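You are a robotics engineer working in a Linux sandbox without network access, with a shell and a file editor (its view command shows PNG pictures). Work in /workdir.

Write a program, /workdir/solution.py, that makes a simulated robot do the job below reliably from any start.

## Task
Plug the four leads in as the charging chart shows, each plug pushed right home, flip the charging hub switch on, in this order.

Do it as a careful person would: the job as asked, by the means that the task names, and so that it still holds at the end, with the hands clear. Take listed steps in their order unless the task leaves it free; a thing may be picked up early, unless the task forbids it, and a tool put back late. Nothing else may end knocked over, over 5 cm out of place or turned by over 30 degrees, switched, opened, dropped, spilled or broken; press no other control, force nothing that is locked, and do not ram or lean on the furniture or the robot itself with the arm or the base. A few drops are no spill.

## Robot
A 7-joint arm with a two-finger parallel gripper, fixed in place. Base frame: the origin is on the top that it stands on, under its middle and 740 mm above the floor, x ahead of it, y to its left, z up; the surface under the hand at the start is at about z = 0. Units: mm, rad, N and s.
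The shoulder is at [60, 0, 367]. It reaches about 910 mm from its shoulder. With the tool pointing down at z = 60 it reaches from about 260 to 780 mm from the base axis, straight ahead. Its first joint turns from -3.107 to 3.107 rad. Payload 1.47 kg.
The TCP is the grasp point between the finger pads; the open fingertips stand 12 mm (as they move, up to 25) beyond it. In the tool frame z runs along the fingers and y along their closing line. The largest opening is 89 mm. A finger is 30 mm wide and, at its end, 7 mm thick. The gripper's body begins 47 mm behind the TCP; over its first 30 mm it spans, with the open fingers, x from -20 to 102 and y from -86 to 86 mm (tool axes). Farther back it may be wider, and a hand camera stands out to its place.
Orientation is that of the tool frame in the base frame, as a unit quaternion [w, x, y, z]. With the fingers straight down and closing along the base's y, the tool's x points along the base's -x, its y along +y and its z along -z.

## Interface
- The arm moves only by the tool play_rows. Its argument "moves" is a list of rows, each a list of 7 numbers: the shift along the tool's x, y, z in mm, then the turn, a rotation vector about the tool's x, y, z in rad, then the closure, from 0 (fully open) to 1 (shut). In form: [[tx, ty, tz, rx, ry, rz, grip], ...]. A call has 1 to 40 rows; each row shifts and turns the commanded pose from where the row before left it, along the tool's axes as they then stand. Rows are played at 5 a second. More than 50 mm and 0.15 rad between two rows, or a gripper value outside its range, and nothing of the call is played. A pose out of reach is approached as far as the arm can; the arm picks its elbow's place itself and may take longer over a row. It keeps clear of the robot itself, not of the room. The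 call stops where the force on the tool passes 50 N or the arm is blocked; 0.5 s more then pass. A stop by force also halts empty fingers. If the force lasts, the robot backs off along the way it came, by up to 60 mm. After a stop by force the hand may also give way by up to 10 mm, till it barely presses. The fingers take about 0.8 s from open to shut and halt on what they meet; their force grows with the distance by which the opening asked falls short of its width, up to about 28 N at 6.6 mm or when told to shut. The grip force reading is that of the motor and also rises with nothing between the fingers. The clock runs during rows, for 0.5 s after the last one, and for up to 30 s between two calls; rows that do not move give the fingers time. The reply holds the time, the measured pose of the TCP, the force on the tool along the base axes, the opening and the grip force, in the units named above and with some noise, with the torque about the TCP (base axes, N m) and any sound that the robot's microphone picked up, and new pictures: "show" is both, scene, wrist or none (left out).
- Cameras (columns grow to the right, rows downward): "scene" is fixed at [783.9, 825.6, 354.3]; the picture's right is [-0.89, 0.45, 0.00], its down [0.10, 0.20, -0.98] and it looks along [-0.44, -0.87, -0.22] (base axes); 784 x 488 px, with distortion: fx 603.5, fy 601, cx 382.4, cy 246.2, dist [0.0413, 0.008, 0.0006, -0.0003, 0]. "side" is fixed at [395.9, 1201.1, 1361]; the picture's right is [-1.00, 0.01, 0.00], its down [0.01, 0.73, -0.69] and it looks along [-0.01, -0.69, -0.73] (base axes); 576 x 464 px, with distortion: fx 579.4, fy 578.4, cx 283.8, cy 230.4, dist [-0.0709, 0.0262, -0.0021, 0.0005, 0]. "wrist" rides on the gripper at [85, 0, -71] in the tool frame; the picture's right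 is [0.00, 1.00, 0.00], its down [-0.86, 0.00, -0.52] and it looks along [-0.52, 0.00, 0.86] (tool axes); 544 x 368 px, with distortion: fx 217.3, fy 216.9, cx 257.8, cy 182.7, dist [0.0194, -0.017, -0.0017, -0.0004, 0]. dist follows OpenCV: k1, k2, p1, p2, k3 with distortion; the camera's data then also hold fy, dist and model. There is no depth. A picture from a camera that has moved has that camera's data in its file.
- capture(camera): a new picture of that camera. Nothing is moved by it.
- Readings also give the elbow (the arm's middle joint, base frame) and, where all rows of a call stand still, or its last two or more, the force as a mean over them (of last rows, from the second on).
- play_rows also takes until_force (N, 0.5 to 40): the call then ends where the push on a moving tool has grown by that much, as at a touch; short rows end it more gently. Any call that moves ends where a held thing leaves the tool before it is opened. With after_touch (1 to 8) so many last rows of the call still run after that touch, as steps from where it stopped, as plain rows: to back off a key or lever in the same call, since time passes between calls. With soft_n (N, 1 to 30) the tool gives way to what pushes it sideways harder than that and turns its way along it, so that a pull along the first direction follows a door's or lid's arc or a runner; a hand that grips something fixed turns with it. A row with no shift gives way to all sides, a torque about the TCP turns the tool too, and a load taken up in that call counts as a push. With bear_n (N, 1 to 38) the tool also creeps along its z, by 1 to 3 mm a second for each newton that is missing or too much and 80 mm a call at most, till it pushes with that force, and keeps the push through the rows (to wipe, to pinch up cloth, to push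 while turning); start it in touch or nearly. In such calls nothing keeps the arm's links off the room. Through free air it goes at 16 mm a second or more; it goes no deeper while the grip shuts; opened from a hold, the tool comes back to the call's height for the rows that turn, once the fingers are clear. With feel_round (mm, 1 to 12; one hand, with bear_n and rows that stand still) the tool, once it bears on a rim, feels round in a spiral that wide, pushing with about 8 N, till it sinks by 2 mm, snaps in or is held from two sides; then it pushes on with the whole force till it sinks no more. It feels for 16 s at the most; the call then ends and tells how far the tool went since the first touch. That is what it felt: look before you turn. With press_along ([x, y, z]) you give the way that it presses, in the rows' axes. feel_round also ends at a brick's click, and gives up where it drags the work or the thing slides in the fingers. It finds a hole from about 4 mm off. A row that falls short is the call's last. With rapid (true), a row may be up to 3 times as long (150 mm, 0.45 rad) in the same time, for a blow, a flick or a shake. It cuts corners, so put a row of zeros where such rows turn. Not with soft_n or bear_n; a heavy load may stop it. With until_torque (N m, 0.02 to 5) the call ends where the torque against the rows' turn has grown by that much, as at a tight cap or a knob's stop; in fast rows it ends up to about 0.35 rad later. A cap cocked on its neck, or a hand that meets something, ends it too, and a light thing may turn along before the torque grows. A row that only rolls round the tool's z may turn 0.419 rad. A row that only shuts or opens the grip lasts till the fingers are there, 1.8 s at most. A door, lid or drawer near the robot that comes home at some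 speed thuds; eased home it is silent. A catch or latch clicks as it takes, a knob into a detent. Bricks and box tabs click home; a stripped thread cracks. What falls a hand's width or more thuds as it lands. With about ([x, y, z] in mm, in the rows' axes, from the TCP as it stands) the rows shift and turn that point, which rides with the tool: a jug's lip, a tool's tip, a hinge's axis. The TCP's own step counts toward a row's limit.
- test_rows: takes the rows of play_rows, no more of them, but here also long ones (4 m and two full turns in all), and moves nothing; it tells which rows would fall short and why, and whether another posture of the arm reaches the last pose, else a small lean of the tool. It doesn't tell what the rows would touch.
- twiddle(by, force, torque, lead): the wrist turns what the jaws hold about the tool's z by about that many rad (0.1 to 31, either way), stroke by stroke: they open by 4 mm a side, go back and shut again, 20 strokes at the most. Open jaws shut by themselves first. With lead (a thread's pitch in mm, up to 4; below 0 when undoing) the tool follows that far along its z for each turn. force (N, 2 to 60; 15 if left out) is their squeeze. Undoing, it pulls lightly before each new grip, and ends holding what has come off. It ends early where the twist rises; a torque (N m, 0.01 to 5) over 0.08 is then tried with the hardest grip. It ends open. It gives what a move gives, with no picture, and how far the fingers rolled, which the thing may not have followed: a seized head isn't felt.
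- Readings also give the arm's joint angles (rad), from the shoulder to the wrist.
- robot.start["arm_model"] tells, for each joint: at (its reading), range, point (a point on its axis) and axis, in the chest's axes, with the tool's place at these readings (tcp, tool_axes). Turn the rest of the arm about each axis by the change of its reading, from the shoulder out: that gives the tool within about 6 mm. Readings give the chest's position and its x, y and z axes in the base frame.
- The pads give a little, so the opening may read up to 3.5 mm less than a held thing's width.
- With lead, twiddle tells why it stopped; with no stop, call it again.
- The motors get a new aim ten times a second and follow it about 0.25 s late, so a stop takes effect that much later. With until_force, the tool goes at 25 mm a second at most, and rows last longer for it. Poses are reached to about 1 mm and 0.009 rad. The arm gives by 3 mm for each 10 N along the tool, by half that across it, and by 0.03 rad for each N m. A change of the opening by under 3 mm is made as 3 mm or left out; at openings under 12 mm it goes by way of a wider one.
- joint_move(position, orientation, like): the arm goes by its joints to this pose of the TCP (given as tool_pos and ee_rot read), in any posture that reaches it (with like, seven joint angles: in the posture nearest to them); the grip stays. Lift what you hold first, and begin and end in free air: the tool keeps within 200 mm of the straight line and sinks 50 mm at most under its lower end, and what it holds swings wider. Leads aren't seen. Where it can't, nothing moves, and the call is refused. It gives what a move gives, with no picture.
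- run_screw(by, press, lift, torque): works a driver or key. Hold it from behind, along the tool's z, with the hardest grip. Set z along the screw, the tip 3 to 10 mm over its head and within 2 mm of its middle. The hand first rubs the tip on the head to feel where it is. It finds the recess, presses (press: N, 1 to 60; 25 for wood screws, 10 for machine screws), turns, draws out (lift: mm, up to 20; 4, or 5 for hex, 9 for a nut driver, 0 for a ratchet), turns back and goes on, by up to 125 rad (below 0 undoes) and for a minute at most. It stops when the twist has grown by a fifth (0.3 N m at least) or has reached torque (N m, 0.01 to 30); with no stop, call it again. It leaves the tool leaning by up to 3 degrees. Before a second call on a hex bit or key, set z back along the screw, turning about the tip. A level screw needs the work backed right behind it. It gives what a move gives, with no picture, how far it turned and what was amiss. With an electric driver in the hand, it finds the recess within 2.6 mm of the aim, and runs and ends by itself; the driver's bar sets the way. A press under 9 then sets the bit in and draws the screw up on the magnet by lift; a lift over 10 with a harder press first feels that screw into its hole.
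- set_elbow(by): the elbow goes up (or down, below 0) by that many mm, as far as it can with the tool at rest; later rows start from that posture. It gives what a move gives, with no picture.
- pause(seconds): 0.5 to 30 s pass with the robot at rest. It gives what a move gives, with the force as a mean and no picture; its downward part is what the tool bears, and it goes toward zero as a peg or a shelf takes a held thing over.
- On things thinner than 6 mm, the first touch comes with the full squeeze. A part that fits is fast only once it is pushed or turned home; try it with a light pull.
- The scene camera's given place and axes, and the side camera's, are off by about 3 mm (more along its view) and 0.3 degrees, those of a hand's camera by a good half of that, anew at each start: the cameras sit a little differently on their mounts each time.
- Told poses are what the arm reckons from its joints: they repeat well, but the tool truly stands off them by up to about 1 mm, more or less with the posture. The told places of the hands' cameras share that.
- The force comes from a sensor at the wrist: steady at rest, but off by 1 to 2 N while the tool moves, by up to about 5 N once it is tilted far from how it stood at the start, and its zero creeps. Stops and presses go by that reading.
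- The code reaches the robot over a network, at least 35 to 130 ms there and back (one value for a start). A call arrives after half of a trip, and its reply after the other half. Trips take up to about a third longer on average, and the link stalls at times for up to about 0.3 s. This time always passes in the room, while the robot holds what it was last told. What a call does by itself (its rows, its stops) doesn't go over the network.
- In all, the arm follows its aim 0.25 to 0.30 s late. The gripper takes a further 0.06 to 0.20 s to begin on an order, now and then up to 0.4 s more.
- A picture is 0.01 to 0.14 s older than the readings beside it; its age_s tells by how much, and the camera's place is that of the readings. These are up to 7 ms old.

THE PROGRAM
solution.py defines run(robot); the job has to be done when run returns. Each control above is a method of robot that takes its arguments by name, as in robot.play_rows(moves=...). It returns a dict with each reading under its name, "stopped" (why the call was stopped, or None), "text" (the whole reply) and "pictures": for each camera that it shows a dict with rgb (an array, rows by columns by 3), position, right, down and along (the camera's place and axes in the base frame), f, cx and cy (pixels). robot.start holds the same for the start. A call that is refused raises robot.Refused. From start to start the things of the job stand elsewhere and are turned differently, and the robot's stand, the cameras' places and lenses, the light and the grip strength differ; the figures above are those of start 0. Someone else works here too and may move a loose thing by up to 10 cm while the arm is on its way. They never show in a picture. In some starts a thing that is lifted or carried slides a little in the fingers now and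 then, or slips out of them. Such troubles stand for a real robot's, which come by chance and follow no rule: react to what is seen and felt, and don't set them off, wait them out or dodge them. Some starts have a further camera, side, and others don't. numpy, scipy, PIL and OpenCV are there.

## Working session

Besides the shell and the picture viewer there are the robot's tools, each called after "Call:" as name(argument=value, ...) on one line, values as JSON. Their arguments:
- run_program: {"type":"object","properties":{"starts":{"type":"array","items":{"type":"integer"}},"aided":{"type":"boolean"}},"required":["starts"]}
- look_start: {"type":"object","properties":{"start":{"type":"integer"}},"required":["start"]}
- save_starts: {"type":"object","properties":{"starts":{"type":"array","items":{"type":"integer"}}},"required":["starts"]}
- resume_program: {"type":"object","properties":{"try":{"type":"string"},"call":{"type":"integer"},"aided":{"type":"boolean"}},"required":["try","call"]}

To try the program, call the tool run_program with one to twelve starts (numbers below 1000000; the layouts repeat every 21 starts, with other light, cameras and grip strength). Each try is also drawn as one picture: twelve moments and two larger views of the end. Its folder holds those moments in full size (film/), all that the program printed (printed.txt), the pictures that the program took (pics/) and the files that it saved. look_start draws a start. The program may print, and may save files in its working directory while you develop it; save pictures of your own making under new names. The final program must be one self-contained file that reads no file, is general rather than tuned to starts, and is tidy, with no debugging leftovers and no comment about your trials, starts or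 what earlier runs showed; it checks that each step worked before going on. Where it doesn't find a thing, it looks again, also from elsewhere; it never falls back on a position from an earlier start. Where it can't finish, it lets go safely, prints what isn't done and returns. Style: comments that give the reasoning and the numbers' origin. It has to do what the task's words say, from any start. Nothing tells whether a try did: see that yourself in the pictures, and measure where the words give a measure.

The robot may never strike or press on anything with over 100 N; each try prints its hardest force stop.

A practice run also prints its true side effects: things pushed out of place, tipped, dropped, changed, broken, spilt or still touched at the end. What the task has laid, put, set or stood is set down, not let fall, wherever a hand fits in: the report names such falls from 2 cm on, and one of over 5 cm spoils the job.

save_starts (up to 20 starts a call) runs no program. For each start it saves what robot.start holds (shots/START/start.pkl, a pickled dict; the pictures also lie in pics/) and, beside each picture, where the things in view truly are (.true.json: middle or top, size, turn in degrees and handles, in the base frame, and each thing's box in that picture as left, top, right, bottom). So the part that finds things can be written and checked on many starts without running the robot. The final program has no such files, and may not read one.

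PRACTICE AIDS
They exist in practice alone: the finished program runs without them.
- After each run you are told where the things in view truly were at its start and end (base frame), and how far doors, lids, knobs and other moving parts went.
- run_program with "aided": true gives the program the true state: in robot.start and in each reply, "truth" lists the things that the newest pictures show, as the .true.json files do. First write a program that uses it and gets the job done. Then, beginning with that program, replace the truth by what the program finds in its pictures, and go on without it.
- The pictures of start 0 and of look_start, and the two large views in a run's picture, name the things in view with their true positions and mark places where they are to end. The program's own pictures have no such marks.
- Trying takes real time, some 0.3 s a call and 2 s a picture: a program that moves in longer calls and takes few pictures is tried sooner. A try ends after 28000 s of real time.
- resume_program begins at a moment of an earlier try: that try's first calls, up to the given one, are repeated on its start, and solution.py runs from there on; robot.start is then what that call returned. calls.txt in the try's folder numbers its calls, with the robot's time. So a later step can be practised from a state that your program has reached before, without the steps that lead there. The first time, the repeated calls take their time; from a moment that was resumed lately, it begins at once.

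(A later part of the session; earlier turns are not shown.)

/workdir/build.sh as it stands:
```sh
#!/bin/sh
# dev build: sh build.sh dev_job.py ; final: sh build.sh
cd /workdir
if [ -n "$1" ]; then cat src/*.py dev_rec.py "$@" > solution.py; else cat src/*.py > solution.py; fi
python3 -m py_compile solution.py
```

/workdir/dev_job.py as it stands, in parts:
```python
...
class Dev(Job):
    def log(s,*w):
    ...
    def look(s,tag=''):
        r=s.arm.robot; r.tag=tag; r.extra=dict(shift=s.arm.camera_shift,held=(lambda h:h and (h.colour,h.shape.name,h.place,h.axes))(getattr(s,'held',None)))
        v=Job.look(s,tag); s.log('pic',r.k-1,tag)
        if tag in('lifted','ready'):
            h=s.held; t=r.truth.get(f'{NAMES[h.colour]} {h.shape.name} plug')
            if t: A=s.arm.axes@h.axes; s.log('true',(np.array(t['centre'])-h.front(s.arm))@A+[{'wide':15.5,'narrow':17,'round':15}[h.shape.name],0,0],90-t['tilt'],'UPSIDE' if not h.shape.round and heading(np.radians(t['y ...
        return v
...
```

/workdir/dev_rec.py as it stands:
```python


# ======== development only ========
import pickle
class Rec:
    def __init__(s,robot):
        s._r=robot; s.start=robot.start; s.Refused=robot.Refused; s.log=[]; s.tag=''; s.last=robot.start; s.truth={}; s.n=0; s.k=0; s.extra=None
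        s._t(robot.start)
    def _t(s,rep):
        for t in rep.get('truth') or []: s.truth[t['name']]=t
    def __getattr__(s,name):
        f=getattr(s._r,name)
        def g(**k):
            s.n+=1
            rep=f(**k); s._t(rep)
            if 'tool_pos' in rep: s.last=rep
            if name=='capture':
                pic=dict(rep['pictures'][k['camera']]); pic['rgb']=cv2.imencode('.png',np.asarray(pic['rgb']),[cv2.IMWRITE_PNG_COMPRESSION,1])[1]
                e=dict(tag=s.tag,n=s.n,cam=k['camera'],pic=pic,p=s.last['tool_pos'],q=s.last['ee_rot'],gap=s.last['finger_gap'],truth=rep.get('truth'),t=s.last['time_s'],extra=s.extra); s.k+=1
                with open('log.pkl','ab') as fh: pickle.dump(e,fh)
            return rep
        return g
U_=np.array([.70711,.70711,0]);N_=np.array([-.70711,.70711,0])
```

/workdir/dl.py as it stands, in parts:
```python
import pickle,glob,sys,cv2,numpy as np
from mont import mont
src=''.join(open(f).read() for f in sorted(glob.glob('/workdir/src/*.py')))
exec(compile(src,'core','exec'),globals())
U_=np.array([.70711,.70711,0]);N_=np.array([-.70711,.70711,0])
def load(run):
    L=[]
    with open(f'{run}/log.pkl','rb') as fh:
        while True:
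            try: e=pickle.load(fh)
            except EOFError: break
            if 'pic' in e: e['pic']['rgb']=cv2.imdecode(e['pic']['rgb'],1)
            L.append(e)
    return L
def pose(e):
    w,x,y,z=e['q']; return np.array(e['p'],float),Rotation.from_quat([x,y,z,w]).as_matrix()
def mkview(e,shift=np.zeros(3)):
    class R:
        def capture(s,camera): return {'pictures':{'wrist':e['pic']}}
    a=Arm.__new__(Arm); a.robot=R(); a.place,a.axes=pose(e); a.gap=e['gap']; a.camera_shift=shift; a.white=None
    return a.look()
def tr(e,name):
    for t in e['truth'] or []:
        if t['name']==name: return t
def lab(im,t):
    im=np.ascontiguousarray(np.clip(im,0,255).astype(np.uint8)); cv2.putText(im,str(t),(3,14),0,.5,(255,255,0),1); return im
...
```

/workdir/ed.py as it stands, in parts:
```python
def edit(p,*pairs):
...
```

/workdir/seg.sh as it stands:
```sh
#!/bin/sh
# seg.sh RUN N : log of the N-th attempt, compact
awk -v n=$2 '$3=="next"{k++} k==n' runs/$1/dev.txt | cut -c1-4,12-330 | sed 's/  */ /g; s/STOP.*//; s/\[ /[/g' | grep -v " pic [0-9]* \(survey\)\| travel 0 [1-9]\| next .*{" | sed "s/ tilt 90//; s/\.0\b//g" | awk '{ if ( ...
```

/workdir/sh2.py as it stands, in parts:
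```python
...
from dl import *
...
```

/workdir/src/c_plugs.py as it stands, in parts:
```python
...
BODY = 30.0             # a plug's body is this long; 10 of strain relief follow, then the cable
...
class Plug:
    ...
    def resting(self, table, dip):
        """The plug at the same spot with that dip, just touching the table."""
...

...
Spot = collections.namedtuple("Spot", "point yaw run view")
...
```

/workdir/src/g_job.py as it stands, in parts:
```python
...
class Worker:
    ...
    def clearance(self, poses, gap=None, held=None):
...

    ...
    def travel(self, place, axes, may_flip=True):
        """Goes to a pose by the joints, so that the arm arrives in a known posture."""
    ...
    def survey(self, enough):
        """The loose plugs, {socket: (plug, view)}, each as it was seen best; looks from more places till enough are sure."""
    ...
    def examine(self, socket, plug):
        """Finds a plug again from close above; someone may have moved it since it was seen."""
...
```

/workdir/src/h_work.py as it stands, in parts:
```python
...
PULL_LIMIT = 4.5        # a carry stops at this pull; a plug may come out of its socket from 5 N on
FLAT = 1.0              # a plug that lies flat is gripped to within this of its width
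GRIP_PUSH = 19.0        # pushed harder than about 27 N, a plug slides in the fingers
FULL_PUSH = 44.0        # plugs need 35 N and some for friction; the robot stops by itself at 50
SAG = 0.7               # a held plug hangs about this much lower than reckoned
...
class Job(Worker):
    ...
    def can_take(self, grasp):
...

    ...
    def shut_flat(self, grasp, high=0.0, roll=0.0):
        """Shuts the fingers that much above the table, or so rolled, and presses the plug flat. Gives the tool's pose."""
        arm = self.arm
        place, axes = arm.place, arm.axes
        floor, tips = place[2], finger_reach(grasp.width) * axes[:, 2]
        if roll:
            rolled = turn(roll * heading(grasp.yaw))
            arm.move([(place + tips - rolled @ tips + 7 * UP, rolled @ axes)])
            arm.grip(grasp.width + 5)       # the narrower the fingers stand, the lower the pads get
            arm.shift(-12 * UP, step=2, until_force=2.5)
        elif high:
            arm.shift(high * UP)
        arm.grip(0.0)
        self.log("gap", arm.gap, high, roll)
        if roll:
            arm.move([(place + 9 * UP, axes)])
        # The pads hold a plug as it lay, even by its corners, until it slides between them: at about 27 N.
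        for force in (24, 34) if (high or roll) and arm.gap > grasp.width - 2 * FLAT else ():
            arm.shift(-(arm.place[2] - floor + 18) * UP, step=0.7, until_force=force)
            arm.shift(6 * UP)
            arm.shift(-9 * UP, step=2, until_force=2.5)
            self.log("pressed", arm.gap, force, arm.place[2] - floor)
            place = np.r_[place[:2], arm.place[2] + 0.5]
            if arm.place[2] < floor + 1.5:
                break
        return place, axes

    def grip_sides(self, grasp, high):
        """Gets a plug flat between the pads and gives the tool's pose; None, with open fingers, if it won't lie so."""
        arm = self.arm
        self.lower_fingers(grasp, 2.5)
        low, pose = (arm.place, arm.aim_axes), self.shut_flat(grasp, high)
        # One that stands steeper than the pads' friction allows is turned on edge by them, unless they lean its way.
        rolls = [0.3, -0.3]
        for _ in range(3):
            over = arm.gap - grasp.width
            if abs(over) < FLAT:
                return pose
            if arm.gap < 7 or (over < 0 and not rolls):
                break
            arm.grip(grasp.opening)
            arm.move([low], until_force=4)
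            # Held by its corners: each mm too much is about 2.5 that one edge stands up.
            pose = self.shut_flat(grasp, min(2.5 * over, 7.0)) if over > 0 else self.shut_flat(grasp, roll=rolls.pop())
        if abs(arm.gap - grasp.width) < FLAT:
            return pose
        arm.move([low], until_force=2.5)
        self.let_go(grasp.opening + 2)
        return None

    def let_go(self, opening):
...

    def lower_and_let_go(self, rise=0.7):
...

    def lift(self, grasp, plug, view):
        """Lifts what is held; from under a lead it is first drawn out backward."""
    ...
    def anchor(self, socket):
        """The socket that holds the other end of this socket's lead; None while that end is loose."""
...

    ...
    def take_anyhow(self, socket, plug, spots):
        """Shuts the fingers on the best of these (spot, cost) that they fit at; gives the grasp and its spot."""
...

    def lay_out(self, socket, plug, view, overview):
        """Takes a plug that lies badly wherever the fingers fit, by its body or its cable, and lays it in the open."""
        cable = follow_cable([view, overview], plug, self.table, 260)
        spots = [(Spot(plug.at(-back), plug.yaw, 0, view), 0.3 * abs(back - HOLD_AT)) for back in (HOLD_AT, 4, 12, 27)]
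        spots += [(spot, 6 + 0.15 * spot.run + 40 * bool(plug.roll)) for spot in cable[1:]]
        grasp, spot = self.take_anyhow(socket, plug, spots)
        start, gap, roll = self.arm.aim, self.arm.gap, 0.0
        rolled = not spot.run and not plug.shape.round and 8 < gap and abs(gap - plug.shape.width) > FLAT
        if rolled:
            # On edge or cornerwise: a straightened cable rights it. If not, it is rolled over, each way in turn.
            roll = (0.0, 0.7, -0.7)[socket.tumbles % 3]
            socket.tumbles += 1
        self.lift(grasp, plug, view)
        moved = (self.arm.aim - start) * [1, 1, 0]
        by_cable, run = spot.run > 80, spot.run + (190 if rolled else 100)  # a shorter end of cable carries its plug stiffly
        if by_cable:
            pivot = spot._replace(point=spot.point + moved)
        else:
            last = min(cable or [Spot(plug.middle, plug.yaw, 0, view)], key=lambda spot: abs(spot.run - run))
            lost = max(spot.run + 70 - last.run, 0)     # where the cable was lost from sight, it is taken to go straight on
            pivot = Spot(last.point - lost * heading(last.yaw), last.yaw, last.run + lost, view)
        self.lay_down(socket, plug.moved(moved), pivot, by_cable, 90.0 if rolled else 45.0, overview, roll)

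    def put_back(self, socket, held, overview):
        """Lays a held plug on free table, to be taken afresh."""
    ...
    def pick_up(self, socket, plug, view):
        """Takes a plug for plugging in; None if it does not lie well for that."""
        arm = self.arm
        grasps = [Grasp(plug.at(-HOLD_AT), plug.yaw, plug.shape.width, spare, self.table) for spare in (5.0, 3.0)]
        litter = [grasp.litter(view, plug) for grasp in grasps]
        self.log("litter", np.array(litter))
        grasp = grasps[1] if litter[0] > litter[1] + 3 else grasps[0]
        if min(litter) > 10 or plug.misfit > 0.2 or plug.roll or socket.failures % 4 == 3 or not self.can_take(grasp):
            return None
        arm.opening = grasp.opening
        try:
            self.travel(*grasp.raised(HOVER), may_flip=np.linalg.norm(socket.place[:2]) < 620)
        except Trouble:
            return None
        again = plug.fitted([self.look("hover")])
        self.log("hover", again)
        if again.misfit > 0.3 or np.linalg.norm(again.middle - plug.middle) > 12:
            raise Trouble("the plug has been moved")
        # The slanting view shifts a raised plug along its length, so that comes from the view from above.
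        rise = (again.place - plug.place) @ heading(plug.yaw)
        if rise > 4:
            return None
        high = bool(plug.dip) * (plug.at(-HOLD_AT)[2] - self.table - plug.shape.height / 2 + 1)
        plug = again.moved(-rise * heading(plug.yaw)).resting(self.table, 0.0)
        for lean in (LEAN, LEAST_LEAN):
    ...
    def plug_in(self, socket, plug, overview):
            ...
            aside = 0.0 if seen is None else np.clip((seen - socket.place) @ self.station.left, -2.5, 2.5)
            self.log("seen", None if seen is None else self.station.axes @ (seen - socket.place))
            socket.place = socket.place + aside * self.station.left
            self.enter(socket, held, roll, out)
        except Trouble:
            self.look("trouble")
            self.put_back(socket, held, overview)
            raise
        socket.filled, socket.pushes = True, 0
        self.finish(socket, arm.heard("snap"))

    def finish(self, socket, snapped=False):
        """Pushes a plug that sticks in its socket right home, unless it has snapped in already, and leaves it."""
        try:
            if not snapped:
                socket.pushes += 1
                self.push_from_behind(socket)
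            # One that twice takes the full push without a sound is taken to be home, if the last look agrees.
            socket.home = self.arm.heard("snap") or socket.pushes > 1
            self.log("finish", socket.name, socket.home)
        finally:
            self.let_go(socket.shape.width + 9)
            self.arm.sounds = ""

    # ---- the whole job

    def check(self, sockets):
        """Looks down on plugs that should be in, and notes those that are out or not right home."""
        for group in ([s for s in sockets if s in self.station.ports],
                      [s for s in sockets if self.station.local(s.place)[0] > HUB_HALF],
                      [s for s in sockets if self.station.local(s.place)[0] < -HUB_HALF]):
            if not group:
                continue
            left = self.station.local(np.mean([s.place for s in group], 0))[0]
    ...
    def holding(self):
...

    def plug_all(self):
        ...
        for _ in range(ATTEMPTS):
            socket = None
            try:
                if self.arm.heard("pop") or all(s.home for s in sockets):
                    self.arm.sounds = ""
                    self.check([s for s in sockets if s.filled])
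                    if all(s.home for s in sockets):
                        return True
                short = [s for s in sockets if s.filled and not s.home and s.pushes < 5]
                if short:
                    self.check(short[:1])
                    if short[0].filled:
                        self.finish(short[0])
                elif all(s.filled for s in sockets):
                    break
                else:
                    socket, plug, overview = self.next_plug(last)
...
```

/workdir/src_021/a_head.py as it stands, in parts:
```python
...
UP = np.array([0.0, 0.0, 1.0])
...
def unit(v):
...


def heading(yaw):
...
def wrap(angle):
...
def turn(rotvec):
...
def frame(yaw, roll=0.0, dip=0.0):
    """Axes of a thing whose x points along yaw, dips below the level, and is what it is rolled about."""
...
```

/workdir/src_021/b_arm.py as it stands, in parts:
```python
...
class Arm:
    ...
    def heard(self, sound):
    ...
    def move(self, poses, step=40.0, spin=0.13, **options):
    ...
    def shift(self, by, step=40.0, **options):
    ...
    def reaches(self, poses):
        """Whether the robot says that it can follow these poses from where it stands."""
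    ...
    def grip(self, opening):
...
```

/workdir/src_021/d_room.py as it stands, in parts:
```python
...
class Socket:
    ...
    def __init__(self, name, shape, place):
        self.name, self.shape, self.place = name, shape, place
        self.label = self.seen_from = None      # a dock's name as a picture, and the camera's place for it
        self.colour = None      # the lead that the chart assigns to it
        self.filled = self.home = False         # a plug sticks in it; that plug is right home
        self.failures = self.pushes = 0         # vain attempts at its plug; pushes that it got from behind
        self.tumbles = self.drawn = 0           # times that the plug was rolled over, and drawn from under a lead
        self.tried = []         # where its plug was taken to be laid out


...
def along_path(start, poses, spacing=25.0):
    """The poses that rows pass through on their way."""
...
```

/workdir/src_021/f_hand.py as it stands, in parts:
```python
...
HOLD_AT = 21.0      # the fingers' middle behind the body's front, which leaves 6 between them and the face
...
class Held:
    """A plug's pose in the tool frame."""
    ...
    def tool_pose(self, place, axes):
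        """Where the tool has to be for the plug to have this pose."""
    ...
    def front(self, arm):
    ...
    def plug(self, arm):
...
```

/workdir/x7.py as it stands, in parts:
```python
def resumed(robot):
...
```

View /workdir/v/a.png

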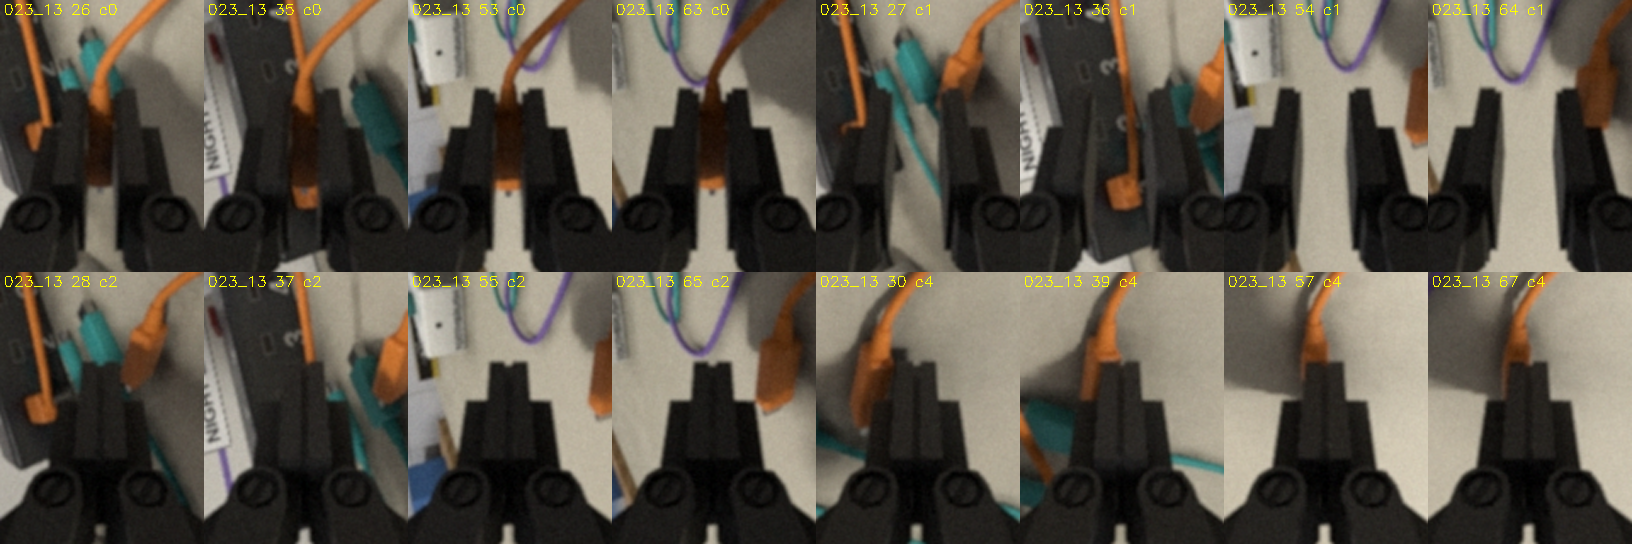

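```bash
cd /workdir
sed -n '1,7p' x7.py > x8.py; cat >> x8.py <<'E'
TODO=[10,10,55,55,75,75]
def run(robot):
    try:
        j,a,S=resumed(robot); st=j.station; S['port1'].filled=S['port1'].home=True; so=S['baby']; todo=list(TODO)
        for k in range(12):
            try:
                f=j.survey(lambda f: so in f); j.log('next',so.name); plug,over=f[so]; plug,view=j.examine(so,plug)
                g,spot=j.take_anyhow(so,plug,[(Spot(plug.at(-b),plug.yaw,0,view),0.3*abs(b-HOLD_AT)) for b in (HOLD_AT,12,4)]); so.tried=[]
                if a.gap>11 or not todo: j.let_go(26); break
                h=Held(plug.resting(j.table,0),a.place,a.axes); h.axes=a.axes.T@frame(plug.yaw); j.lift(g,plug,view)
                phi=np.radians(todo.pop(0)); base=S['port1'].place-45*st.inward
                for az in sorted((0,.5,-.5,.9,-.9),key=lambda az:abs(wrap(st.yaw+np.pi+az-plug.yaw))):
                    yaw=st.yaw+np.pi+az; way=heading(yaw)*np.cos(phi)+UP*np.sin(phi)
                    def at(p): return h.tool_pose(p+40*heading(yaw),frame(yaw))
                    poses=[at(base+250*way+20*UP),at(base+460*way)]; back=[at(base+300*way),at(base+290*heading(yaw)+15*UP)]
                    if j.clearance(along_path((a.aim,a.aim_axes),poses+back))>5 and a.reaches(poses+back): break
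                else: j.log('no way'); j.lower_and_let_go(); continue
                a.move(poses[:1],until_force=4.5); a.move(poses[1:],until_force=3); j.log('CAGE',np.degrees(phi),az,a.force,np.linalg.norm(h.front(a)-base),a.sounds); j.look('c0')
                a.move(back,until_force=4.5); j.lower_and_let_go()
            except Trouble as t:
                j.log('TROUBLE',t)
                if j.holding(): j.lower_and_let_go()
    except Exception:
        import traceback; print(traceback.format_exc()[-600:])
E
sh build.sh dev_job.py x8.py; cat > cg.sh <<'E'
grep -E " gap |CAGE| top | no roll| no way|TROUBLE|pressed" runs/$1/dev.txt | cut -c13- | sed 's/<orange narrow//; s/err.*tilt//' | tr '\n' '|' | cut -c1-${2:-2000}; echo
E
```

```text
(no output)
```

Call:
resume_program(try="022_start13", call=146, aided=true)

```text
start 13: the program ran to its end; ended at 560 s after 251 calls; force stops 0; side effects: none; picture: runs/024_start13/film.png
truly, at the start (base frame, mm): teal lead middle [621.0, 177.0, 3.0]; teal wide plug middle [537.0, 79.0, 5.0], turned 150.0 degrees; teal round plug middle [574.0, 55.0, 6.0], turned 150.0 degrees; orange lead middle [322.0, -24.0, 2.0]; orange wide plug middle [351.0, 103.0, 5.0], turned -22.0 degrees; orange narrow plug middle [391.0, 86.0, 5.0], turned -22.0 degrees; purple lead middle [569.0, 239.0, 3.0]; purple wide plug middle [439.0, 226.0, 5.0], turned 104.0 degrees; purple round plug middle [452.0, 181.0, 6.0], turned 103.0 degrees; red lead middle [402.0, -141.0, 21.0]; red wide plug middle [419.0, -22.0, 5.0], turned -21.0 degrees; red narrow plug middle [460.0, -39.0, 5.0], turned -21.0 degrees; charging hub switch middle [557.0, -76.0, 56.0], turned to -0.0 degrees (shut 0.0, open 20.0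)
truly, at the end (base frame, mm): teal lead middle [619.0, 176.0, 3.0]; teal wide plug middle [537.0, 79.0, 5.0], turned 150.0 degrees; teal round plug middle [572.0, 52.0, 6.0], turned 150.0 degrees; orange lead middle [536.0, 194.0, 28.0]; orange wide plug middle [598.0, 52.0, 30.0], turned -134.0 degrees; orange narrow plug middle [681.0, 248.0, 11.0], turned -90.0 degrees; purple lead middle [569.0, 241.0, 3.0]; purple wide plug middle [440.0, 226.0, 5.0], turned 111.0 degrees; purple round plug middle [452.0, 181.0, 6.0], turned 104.0 degrees; red lead middle [402.0, -141.0, 21.0]; red wide plug middle [419.0, -22.0, 5.0], turned -21.0 degrees; red narrow plug middle [460.0, -39.0, 5.0], turned -21.0 degrees; charging hub switch middle [557.0, -76.0, 56.0], turned to -0.0 degrees (shut 0.0, open 20.0); charging chart middle [781.0, -114.0, 133.0], turned -135.0 degrees; cable tie box middle [1133.0, 197.0, 20.0], turned -130.0 degrees
truly, parts that move: charging hub switch turns from 0 (shut) to 20 (open) degrees: -0 at the start, -0 to -0 on the way, -0 at the end
```

```bash
cd /workdir && sh cg.sh 024_start13; python3 sh2.py 024_13:top x0.75 n4
```

```text
top  [253.  87.] yaw 13 mis 0.13 |  88 z [3.0, 18.0]>|gap 9.1|no way|top  [254.  88.] yaw 13 mis 0.09 |  87 z [2.0, 20.0]>|gap 9.1|no way|top  [255.  89.] yaw 13 mis 0.09 |  87 z [2.0, 20.0]>|gap 8.7|no way|top  [256.  89.] yaw 14 mis 0.09 |  87 z [2.0, 20.0]>|gap 9.1|no way|top  [256.  89.] yaw 14 mis 0.09 |  87 z [2.0, 20.0]>|gap 9.1|no way|top  [257.  89.] yaw 15 mis 0.10 |  87 z [2.0, 20.0]>|gap 9.1|no way|top  [258.  91.] yaw 15 mis 0.08 |  86 z [2.0, 20.0]>|gap 8.7|
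```

View /workdir/v/a.png

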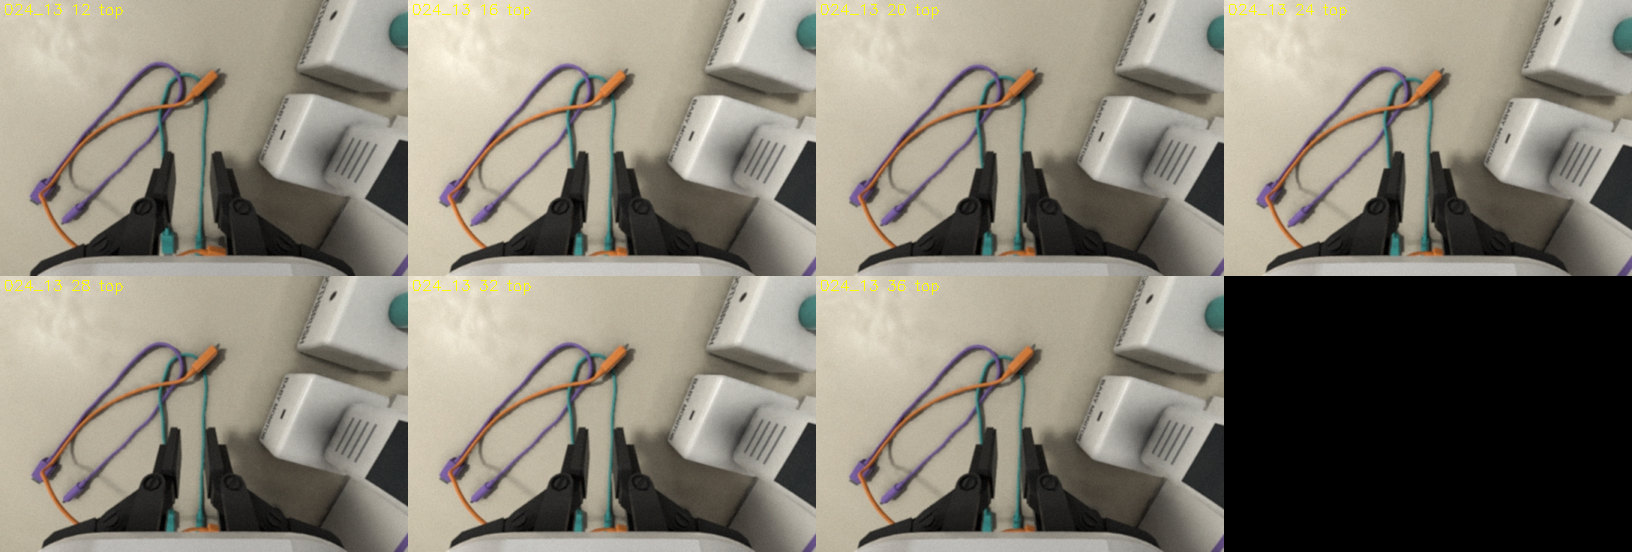

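```bash
cd /workdir && ls runs | tail -3 && python3 - <<'E'
s=open('x8.py').read()
a=s.index("                for az in sorted"); b=s.index("                else: j.log('no way')")
s=s[:a]+'''                for az,dy in sorted(itertools.product((-1.2,-.9,-.5,0,.5,.9,1.2),(0,-.5,.5,-1,1) if phi>1 else (0,)),key=lambda o:abs(wrap(st.yaw+np.pi+o[0]+o[1]-plug.yaw))+2*abs(o[1])):
                    yaw=st.yaw+np.pi+az+dy; way=heading(yaw-dy)*np.cos(phi)+UP*np.sin(phi)
                    def at(p): return h.tool_pose(p+40*heading(yaw),frame(yaw))
                    poses=[at(base+250*way+20*UP),at(base+440*way)]; back=[at(base+300*way),at(base+270*heading(yaw-dy)+25*UP)]
                    if j.clearance(along_path((a.aim,a.aim_axes),poses+back))>5 and a.reaches(poses+back): break
'''+s[b:]
s=s.replace("j.log('no way')","j.log('no way',a.why[:150])").replace("TODO=[10,10,55,55,75,75]","TODO=[10,75,75,55,85]")
open('x8.py','w').write(s)
E
sh build.sh dev_job.py x8.py
```

```text
022_start9
023_start13
024_start13
```

Call:
resume_program(try="022_start13", call=146, aided=true)

```text
start 13: the program ran to its end; ended at 405 s after 110 calls; force stops 0; side effects: none; picture: runs/025_start13/film.png
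truly, at the start (base frame, mm): teal lead middle [621.0, 177.0, 3.0]; teal wide plug middle [537.0, 79.0, 5.0], turned 150.0 degrees; teal round plug middle [574.0, 55.0, 6.0], turned 150.0 degrees; orange lead middle [322.0, -24.0, 2.0]; orange wide plug middle [351.0, 103.0, 5.0], turned -22.0 degrees; orange narrow plug middle [391.0, 86.0, 5.0], turned -22.0 degrees; purple lead middle [569.0, 239.0, 3.0]; purple wide plug middle [439.0, 226.0, 5.0], turned 104.0 degrees; purple round plug middle [452.0, 181.0, 6.0], turned 103.0 degrees; red lead middle [402.0, -141.0, 21.0]; red wide plug middle [419.0, -22.0, 5.0], turned -21.0 degrees; red narrow plug middle [460.0, -39.0, 5.0], turned -21.0 degrees; charging hub switch middle [557.0, -76.0, 56.0], turned to -0.0 degrees (shut 0.0, open 20.0)
truly, at the end (base frame, mm): teal lead middle [619.0, 177.0, 3.0]; teal wide plug middle [537.0, 79.0, 5.0], turned 150.0 degrees; teal round plug middle [573.0, 54.0, 6.0], turned 149.0 degrees; orange lead middle [562.0, 226.0, 25.0]; orange wide plug middle [598.0, 53.0, 30.0], turned -136.0 degrees; orange narrow plug middle [703.0, 325.0, 8.0], turned 136.0 degrees; purple lead middle [568.0, 241.0, 3.0]; purple wide plug middle [440.0, 226.0, 5.0], turned 111.0 degrees; purple round plug middle [452.0, 181.0, 6.0], turned 104.0 degrees; red lead middle [402.0, -141.0, 21.0]; red wide plug middle [419.0, -22.0, 5.0], turned -21.0 degrees; red narrow plug middle [460.0, -39.0, 5.0], turned -21.0 degrees; charging hub switch middle [557.0, -76.0, 56.0], turned to -0.0 degrees (shut 0.0, open 20.0); charging chart middle [781.0, -114.0, 133.0], turned -135.0 degrees
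truly, parts that move: charging hub switch turns from 0 (shut) to 20 (open) degrees: -0 at the start, -0 to -0 on the way, -0 at the end
```

```bash
cd /workdir && sh cg.sh 025_start13; python3 sh2.py 025_13:top x0.75 n4
```

```text
top  [253.  87.] yaw 13 mis 0.14 |  88 z [3.0, 18.0]>|gap 9.1|no way would fall short: row 2, 3, 4, 5, 6 (row 2: joint 7 at its end (1 is at the shoulder); short by 76.0 mm and 0.506 rad; another posture of the arm reac|top  [257.  89.] yaw 17 mis 0.10 |  84 z [1.0, 22.0]>|gap 9.1|CAGE 75.0 -1.2 [0.1 -0.4 -2.5] 428.53 |top  [329. 133.] yaw 46 mis 0.22 |  90 z [0.0, 15.0]>|gap 16.3|
```

View /workdir/v/a.png

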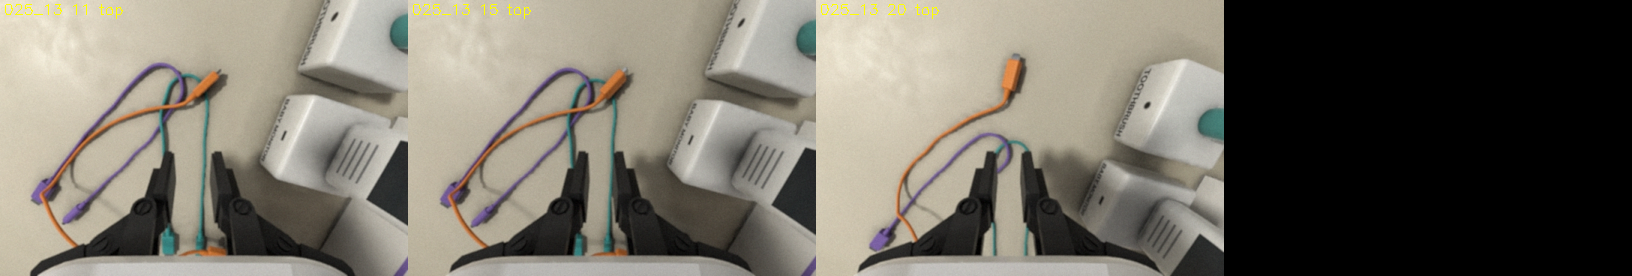

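```bash
cd /workdir && python3 - <<'E'
from ed import edit
edit('src/h_work.py',
("    def lay_out(self,",'''    def bend_anew(self, anchor):
        """Lifts a plug that is held on edge over its lead's seated end, till the cable is just taut, and brings it back.

        A cable keeps a bend, and lies with that bend flat. The new one is in the plug's flat, so the plug lies flat too."""
        arm, station = self.arm, self.station
        start, foot = (arm.aim, arm.aim_axes), anchor.place - (BODY + 15) * station.inward
        ways = [unit(UP + 0.27 * heading(station.yaw + np.pi + aside)) for aside in (0, -0.7, 0.7, -1.3, 1.3)]
        for way, spin in itertools.product(sorted(ways, key=lambda way: way @ (foot - arm.aim)), (0, 0.7, -0.7)):
            poses = [(foot + 35 * arm.aim_axes[:, 0] * -1 + length * way, turn(spin * UP) @ start[1]) for length in (280, 480)]
            if self.clearance(along_path(start, poses)) > 5 and arm.reaches(poses):
                if arm.move(poses[:1], until_force=PULL_LIMIT):
                    arm.move(poses[1:], until_force=3)
                    self.log("CAGE", arm.force, np.linalg.norm(arm.place - foot))
                    arm.move(poses[:1], until_force=PULL_LIMIT)
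                arm.move([start], until_force=PULL_LIMIT)
                return

    def lay_out(self,'''.replace("foot + 35 * arm.aim_axes[:, 0] * -1 + length * way","foot + length * way")),
('''            # On edge or cornerwise: a straightened cable rights it. If not, it is rolled over, each way in turn.
            roll = (0.0, 0.7, -0.7)[socket.tumbles % 3]
            socket.tumbles += 1
        self.lift(grasp, plug, view)
''','''            # On edge or cornerwise: a straightened cable rights it. If not, it is rolled over, each way in turn.
            roll = (0.0, 0.7, -0.7)[socket.tumbles % 3]
            socket.tumbles += 1
        self.lift(grasp, plug, view)
        if rolled and socket.tumbles > 3 and not roll and gap < plug.shape.width and self.anchor(socket):
            self.bend_anew(self.anchor(socket))
'''),
("min(litter) > 10 or plug.misfit > 0.2 or plug.roll or socket.failures % 4 == 3 or not self.can_take(grasp):","min(litter) > 10 or plug.misfit > 0.3 or plug.roll or socket.failures % 4 == 3 or not self.can_take(grasp):"),
("if again.misfit > 0.3 or","if again.misfit > 0.4 or"),
("rolls = [0.3, -0.3]","rolls = [0.5, -0.5]"))
E
sed -n '1,7p' x7.py > x9.py; cat >> x9.py <<'E'
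def run(robot):
    try:
        j,a,S=resumed(robot); st=j.station; S['port1'].filled=S['port1'].home=True; so=S['baby']; so.tumbles=3
        for k in range(12):
            if so.filled: break
            try:
                f=j.survey(lambda f: so in f); j.log('next',so.name); j.plug_in(so,*f[so])
            except Trouble as t:
                j.log('TROUBLE',t); so.failures+=1
                if j.holding(): j.lower_and_let_go()
        print(so.home,so.failures)
    except Exception:
        import traceback; print(traceback.format_exc()[-600:])
E
sh build.sh dev_job.py x9.py
```

```text
(no output)
```

Call:
resume_program(try="022_start13", call=146, aided=true)

```text
start 13: the program ran to its end; ended at 496 s after 163 calls; force stops 0; side effects: none; picture: runs/026_start13/film.png
truly, at the start (base frame, mm): teal lead middle [621.0, 177.0, 3.0]; teal wide plug middle [537.0, 79.0, 5.0], turned 150.0 degrees; teal round plug middle [574.0, 55.0, 6.0], turned 150.0 degrees; orange lead middle [322.0, -24.0, 2.0]; orange wide plug middle [351.0, 103.0, 5.0], turned -22.0 degrees; orange narrow plug middle [391.0, 86.0, 5.0], turned -22.0 degrees; purple lead middle [569.0, 239.0, 3.0]; purple wide plug middle [439.0, 226.0, 5.0], turned 104.0 degrees; purple round plug middle [452.0, 181.0, 6.0], turned 103.0 degrees; red lead middle [402.0, -141.0, 21.0]; red wide plug middle [419.0, -22.0, 5.0], turned -21.0 degrees; red narrow plug middle [460.0, -39.0, 5.0], turned -21.0 degrees; charging hub switch middle [557.0, -76.0, 56.0], turned to -0.0 degrees (shut 0.0, open 20.0)
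truly, at the end (base frame, mm): teal lead middle [619.0, 177.0, 3.0]; teal wide plug middle [537.0, 79.0, 5.0], turned 152.0 degrees; teal round plug middle [573.0, 53.0, 6.0], turned 149.0 degrees; orange lead middle [586.0, 199.0, 23.0]; orange wide plug middle [598.0, 52.0, 29.0], turned -134.0 degrees; orange narrow plug middle [714.0, 170.0, 30.0], turned 45.0 degrees; purple lead middle [568.0, 244.0, 3.0]; purple wide plug middle [439.0, 228.0, 5.0], turned 114.0 degrees; purple round plug middle [452.0, 181.0, 6.0], turned 105.0 degrees; red lead middle [402.0, -141.0, 21.0]; red wide plug middle [419.0, -22.0, 5.0], turned -21.0 degrees; red narrow plug middle [460.0, -39.0, 5.0], turned -21.0 degrees; charging hub switch middle [557.0, -76.0, 56.0], turned to -0.0 degrees (shut 0.0, open 20.0); charging chart middle [781.0, -114.0, 133.0], turned -135.0 degrees; cable tie box middle [1133.0, 197.0, 20.0], turned -130.0 degrees
truly, parts that move: charging hub switch turns from 0 (shut) to 20 (open) degrees: -0 at the start, -0 to -0 on the way, -0 at the end
True 2
```

```bash
cd /workdir && sh sum.sh 026; sh cg.sh 026_start13 3000
```

```text
13:  1:baby(L14) 2:baby(L14) 3:baby.+
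 | True 2   492.1
top  [253.  87.] yaw 13 mis 0.14 |  88 z [3.0, 18.0]>|gap 9.1|CAGE [-0.1 -0.7 -3.4] 447.63|top  [ 2. 96.] yaw -85 mis 0.07 |  69 z [-2.0, 30.0]>|gap 9.1 7.33 0.0|gap 9.1 0.0 -0.5|gap 9.1 0.0 0.5|gap 9.1|top  [-91. 143.] yaw -92 mis 0.05 |  90 z [0.0, 9.0]>|gap 14.1 0.0 0.0|
```

```bash
cd /workdir && tail -2 runs/025_start13/calls.txt; sed -i 's/so.tumbles=3/so.tumbles=0/' x9.py; sh build.sh dev_job.py x9.py
```

```text
255 403.9 s play_rows
256 405.1 s play_rows
```

Call:
resume_program(try="025_start13", call=256, aided=true)

```text
start 13: the program ran to its end; ended at 563 s after 127 calls; force stops 0; side effects: none; picture: runs/027_start13/film.png
truly, at the start (base frame, mm): teal lead middle [621.0, 177.0, 3.0]; teal wide plug middle [537.0, 79.0, 5.0], turned 150.0 degrees; teal round plug middle [574.0, 55.0, 6.0], turned 150.0 degrees; orange lead middle [322.0, -24.0, 2.0]; orange wide plug middle [351.0, 103.0, 5.0], turned -22.0 degrees; orange narrow plug middle [391.0, 86.0, 5.0], turned -22.0 degrees; purple lead middle [569.0, 239.0, 3.0]; purple wide plug middle [439.0, 226.0, 5.0], turned 104.0 degrees; purple round plug middle [452.0, 181.0, 6.0], turned 103.0 degrees; red lead middle [402.0, -141.0, 21.0]; red wide plug middle [419.0, -22.0, 5.0], turned -21.0 degrees; red narrow plug middle [460.0, -39.0, 5.0], turned -21.0 degrees; charging hub switch middle [557.0, -76.0, 56.0], turned to -0.0 degrees (shut 0.0, open 20.0)
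truly, at the end (base frame, mm): teal lead middle [622.0, 176.0, 3.0]; teal wide plug middle [536.0, 79.0, 5.0], turned 155.0 degrees; teal round plug middle [582.0, 50.0, 6.0], turned 146.0 degrees; orange lead middle [590.0, 207.0, 26.0]; orange wide plug middle [598.0, 52.0, 29.0], turned -135.0 degrees; orange narrow plug middle [711.0, 172.0, 27.0], turned 48.0 degrees; purple lead middle [569.0, 241.0, 3.0]; purple wide plug middle [440.0, 226.0, 5.0], turned 111.0 degrees; purple round plug middle [452.0, 181.0, 6.0], turned 104.0 degrees; red lead middle [402.0, -141.0, 21.0]; red wide plug middle [419.0, -22.0, 5.0], turned -21.0 degrees; red narrow plug middle [460.0, -39.0, 5.0], turned -21.0 degrees; charging hub switch middle [557.0, -76.0, 56.0], turned to -0.0 degrees (shut 0.0, open 20.0); charging chart middle [781.0, -114.0, 133.0], turned -135.0 degrees
truly, parts that move: charging hub switch turns from 0 (shut) to 20 (open) degrees: -0 at the start, -0 to -0 on the way, -0 at the end
False 1
```

```bash
cd /workdir && sh sum.sh 027; sh cg.sh 027_start13 3000; grep -E " true |try |slide" runs/027_start13/dev.txt | cut -c13- | tr '\n' '|'
```

```text
13:  1:baby(L4) 2:baby(d).B-
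 | False 1   558.1
top  [328. 135.] yaw 44 mis 0.21 |  90 z [0.0, 16.0]>|gap 2.3|top  [83. 52.] yaw -72 mis 0.11 |  90 z [0.0, 15.0]>|gap 14.8 0.0 0.0|

true [-0.57 -0.56 -0.35] 0 UPSIDE|slide [-2.0 -3.0] 14.8|true [-0.87 -0.44 -0.7] 0 UPSIDE|slide [-1.0 -5.0] 14.4|try 0 0 30.67|
```

```bash
cd /workdir && sh seg.sh 027_start13 2 | cut -c1-1800; python3 sh2.py 027_13:hover,lifted,ready,behind c x2.5 n4; python3 st3.py 021 2>/dev/null | head -3 | cut -c1-200; grep -h " gap " runs/02[01]_*/dev.txt | awk '{print $4}' | sort -n | uniq -c | tr '\n' ';' | sed 's/  */ /g'
```

```text
| next baby #12 | top <orange narrow [83. 52.] yaw -72 mis 0.11 | err [33.9 0.4 -2.3] z [0, 15]> #13 | stereo <orange narrow [83. 52.] yaw -72 mis 0.17 roll 0 dip 1 up 1.7 | err [34.1 0.2 -0.1] z [0, 15]> | litter [10.9 6] #14 | hover <orange narrow [83. 50.] yaw -72 mis 0.12 | err [35.3 0.6 -2.3] z [0, 15]> | route 26.88 0 10 [0 0 0] | touch [0.86 -0.04 -0.5] [-0.3 0 0.7] | gap 14.8 0 0 | draw out #15 | true [-0.57 -0.56 -0.35] 0 UPSIDE | slide [-2 -3] 14.8 | route 26.86 0 10 [0 0 0] #16 | true [-0.87 -0.44 -0.7] 0 UPSIDE | slide [-1 -5] 14.4 | seen [0 0 -0.5] | try 0 0 30.67 31.1[0,-0.14,-0.4] 30.6[-0.78,2.05,0.4] 29.8[0.5,4.2,0] 29.4[-1.4,6.4,1.6] 28.9[-0.5,7.8,0.6] 28.2[-2,9.9,1.7] 28.1[-2.8,13,2.4] 28[-2,14.7,2.4] 27.9[-2.1,17.5,1.7] 27.7[-3.4,20.8,2.8] | caught 28.3[-0.71,0.85,1.2] 28.2[-1.13,3.39,1] 28.2[-3.7,6.5,2.3] 28[-1.1,8.3,0.8] 27.9[-3.7,11.6,2.2] 27.8[-2.9,13.5,2.4] 27.7[-1.6,16.6,1.5] 27.4[-2.1,18.2,1.8] 27.3[-3.4,21.2,3.1] 27.2[-1.4,22.5,1.6] | behind 0 0.06 #17 50.4[0.28,0.42,0] 50.9[-0.14,2.12,-0.2] 50.4[-0.9,5.4,0.1] 50.2[-1.4,7.4,0.5] 50.2[-1.8,10.5,0.8] 49.9[-2,13.3,0.3] 49.9[-1.3,15.3,0.3] 49.7[-3.2,17.7,0.9] 49.5[-2.7,19.8,0.8] 49.3[-3.1,22.5,0.5] 49.2[-2,24.2,-0.2] 49[-3.1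,26.4,0] 49.2[-4,29.5,0.6] 48.7[-2.5,31,-0.5] 48.5[-3.2,34,0.4] 48.4[-1.8,35.8,-0.7] 48.7[0.49,0.92,0.6] 48.9[-0.21,2.9,0.8] 48.7[-0.6,5.8,0.2] 48.6[-1.9,8.3,0.3] 48.6[-0.9,9.8,-0.4] 48.5[-1.2,12.7,-0.4] | finish baby False 
021_start23 
   f0 z0..10 (r0 d-0 u-1.0 m0.02) g16.8^0.0 [-0.02 0.08 -0.1] 0  [-2.0 -1.0] 16.8  [-0.2 -0.26 0.13] 0  [-1.0 -3.0] 17.3  finish port2 True 
   f0 z0..11 (r0 d-1 u-2.2 m0.03) g10.9^0.0 [-1.49 0.43 -0.17] 0  [-1.0 -3.0] 10.9  [-1.88 0.1 0.03] 0  [-1.0 -2.0] 10.9  finish tooth True 
 2 0.0; 1 1.6; 1 1.9; 6 2.0; 2 2.1; 5 2.3; 8 2.4; 2 2.5; 1 2.6; 8 2.7; 10 2.8; 4 2.9; 3 3.1; 3 3.2; 18 8.8; 2 9.1; 11 9.2; 9 10.7; 39 10.8; 9 10.9; 7 13.9; 42 14.0; 22 14.1; 2 14.3; 2 14.4; 1 14.5; 1 14.7; 2 14.8; 1 15.6; 11 16.7; 49 16.8; 3 16.9; 8 17.1; 25 17.2; 4 17.3; 1 17.5;
```

View /workdir/v/a.png

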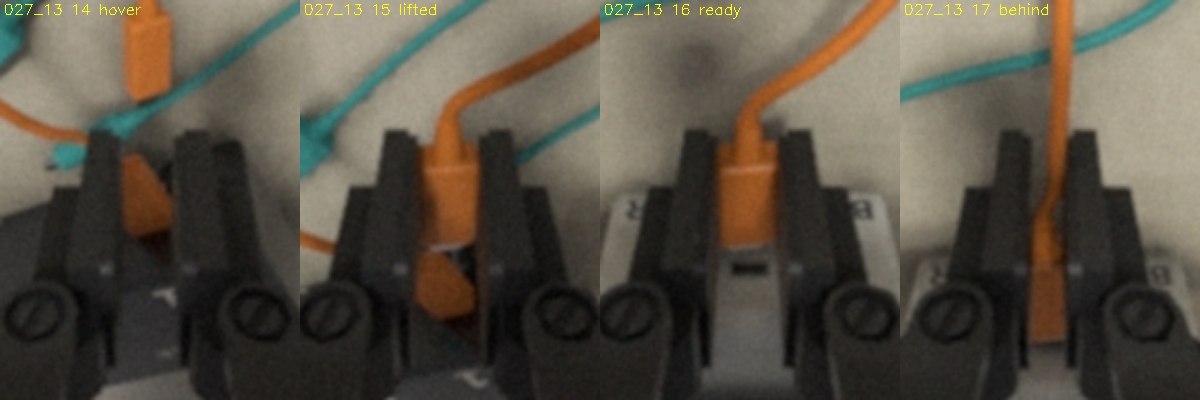

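```bash
cd /workdir && python3 - <<'E'
import glob,re
for d in sorted(glob.glob('runs/01[6-9]_*')+glob.glob('runs/02[0-2]_*')):
    cur=None; gap=None; pre=[]
    try: lines=open(d+'/dev.txt').read().splitlines()
    except: continue
    for l in lines:
        w=l.split()
        if len(w)<3: continue
        if w[2]=='gap': gap=w[3]
        if w[2]=='try': face=float(w[5]); pre=[]
        m=re.search(r'push (\S+) \[(\S+) (\S+) (\S+)\]',l)
        if m and cur is None: pre.append((float(m[1]),float(m[3])))
        if w[2]=='behind': cur=[]
        if m and cur is not None: cur.append((float(m[1]),float(m[3])))
        if w[2]=='finish':
            if cur: print(d[5:],w[3],w[4],'gap',gap,'in',round(face-pre[-1][0],1) if pre else None,'max',max(c[1] for c in cur),'moved',round(cur[0][0]-cur[-1][0],1),len(cur))
            cur=None
E
python3 - <<'E'
import re
b=0
for l in open('/workdir/runs/021_start55/dev.txt'):
    m=re.search(r'(push|switch) .*?\[(\S+) (\S+) (\S+)\]( \[(\S+) (\S+) (\S+)\])?',l)
    if m:
        f=[abs(float(x)) for x in (m.groups()[1:4] if m[1]=='push' else m.groups()[5:8])]
        if max(f)>33: print(l.strip()[:110])
    if 'pressed' in l: print(l.strip())
E
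```

```text
017_start16 port2 True gap 16.8 in 6.0 max 28.5 moved 4.9 11
017_start16 night True gap 10.8 in 8.8 max 24.1 moved 5.1 9
017_start16 tooth True gap 10.8 in 5.8 max 15.7 moved 6.1 9
017_start20 face False gap 14.0 in 3.6 max 0.28 moved 0.0 1
017_start5 night False gap 10.8 in 6.2 max 45.2 moved 4.8 15
017_start5 night True gap 10.8 in 6.2 max 22.8 moved 2.5 8
017_start6 face True gap 14.0 in 2.8 max 17.4 moved 4.0 7
021_start43 tooth True gap 10.8 in 10.4 max 18.2 moved 4.7 10
021_start44 tooth True gap 10.8 in 19.2 max 22.4 moved 2.7 12
021_start50 port1 True gap 17.2 in 5.7 max 16.8 moved 2.9 8
021_start55 baby True gap 14.0 in 3.1 max 22.8 moved 4.2 11
021_start60 face True gap 14.8 in 3.1 max 11.0 moved 4.0 5
022_start3 baby True gap 14.0 in 3.9 max 20.3 moved 3.7 10
113  155.5 pressed 14.0 24 -0.6
374  525.2 pressed 14.0 24 -0.8
439  621.8 pressed 14.0 24 1.0
481  674.8 pressed 14.0 24 -0.7
```

```bash
cd /workdir && python3 - <<'E'
from ed import edit
edit('src/h_work.py',
("FLAT = 1.0              # a plug that lies flat is gripped to within this of its width","FLAT = 0.6              # a plug that lies flat is gripped to within this of its width; a turn of 5 degrees adds as much"),
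("FULL_PUSH = 44.0        # plugs need 35 N and some for friction; the robot stops by itself at 50","FULL_PUSH = 41.0        # plugs need up to 35 N and some for friction; the robot stops by itself at 50"),
("arm.gap > grasp.width - 2 * FLAT","arm.gap > grasp.width - 2"),
("min(2.5 * over, 7.0))","min(2.5 * over + 2, 7.0))"),
("# Held by its corners: each mm too much is about 2.5 that one edge stands up.","# Held by its corners: each mm too much is about 2.5 that one edge stands up; 2 more are left to press."),
('''        socket.filled, socket.pushes = True, 0
        self.finish(socket, arm.heard("snap"))
''','''        socket.filled, socket.pushes = True, 0
        gripped = arm.place, arm.aim_axes
        self.finish(socket, arm.heard("snap"))
        if not socket.home:
            self.finish(socket)
        if not socket.home and socket.jams < 3:
            self.take_out(socket, held, gripped, overview)
'''),
('''            # One that twice takes the full push without a sound is taken to be home, if the last look agrees.
            socket.home = self.arm.heard("snap") or socket.pushes > 1
''','''            # One that three times takes the full push without a sound is taken to be home, if the last look agrees.
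            socket.home = self.arm.heard("snap") or socket.pushes > 2
'''),
('''    # ---- the whole job
''','''    def take_out(self, socket, held, gripped, overview):
        """Draws a plug that has jammed short of home out again, and lays it down to be taken afresh."""
        arm = self.arm
        socket.jams += 1
        self.travel(gripped[0] + 55 * UP, gripped[1])
        arm.move([gripped], until_force=6)
        arm.grip(0.0)
        arm.shift(-(socket.shape.tip + 12) * self.station.inward, step=2)
        self.log("taken out", arm.gap, arm.sounds)
        socket.filled = not self.holding()      # where it sits fast, it slides out of the fingers
        self.put_back(socket, held, overview)

    # ---- the whole job
'''),
("s.pushes < 5]","s.pushes < 6]"))
edit('src/d_room.py',("        self.failures = self.pushes = 0         # vain attempts at its plug; pushes that it got from behind\n","        self.failures = self.jams = 0           # vain attempts at its plug; times that it jammed on the way in\n        self.pushes = 0                         # pushes that it got from behind\n"))
edit('dev_rec.py',("            if 'tool_pos' in rep: s.last=rep\n","""            if 'tool_pos' in rep: s.last=rep
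            if rep.get('stopped') and not k.get('until_force') or ' 50 N' in str(rep.get('stopped')): open('dev.txt','a').write(f"{s.n:4d} {s.last['time_s']:6.1f} HARD {name} {rep['stopped'][:110]}\\n")
"""))
E
grep -n "FLAT" src/h_work.py | cut -c1-170
cat >> x9.py <<'E'
_p=Job.push
def push(s,limit,play,give_up):      # pretend a jam the first time
    so=s.station.docks[0]
    return _p(s,limit if so.jams else 5,play,give_up)
Job.push=push
E
sh build.sh dev_job.py x9.py
```

```text
8:FLAT = 0.6              # a plug that lies flat is gripped to within this of its width; a turn of 5 degrees adds as much
80:            if abs(over) < FLAT:
88:        if abs(arm.gap - grasp.width) < FLAT:
234:        rolled = not spot.run and not plug.shape.round and 8 < gap and abs(gap - plug.shape.width) > FLAT
```

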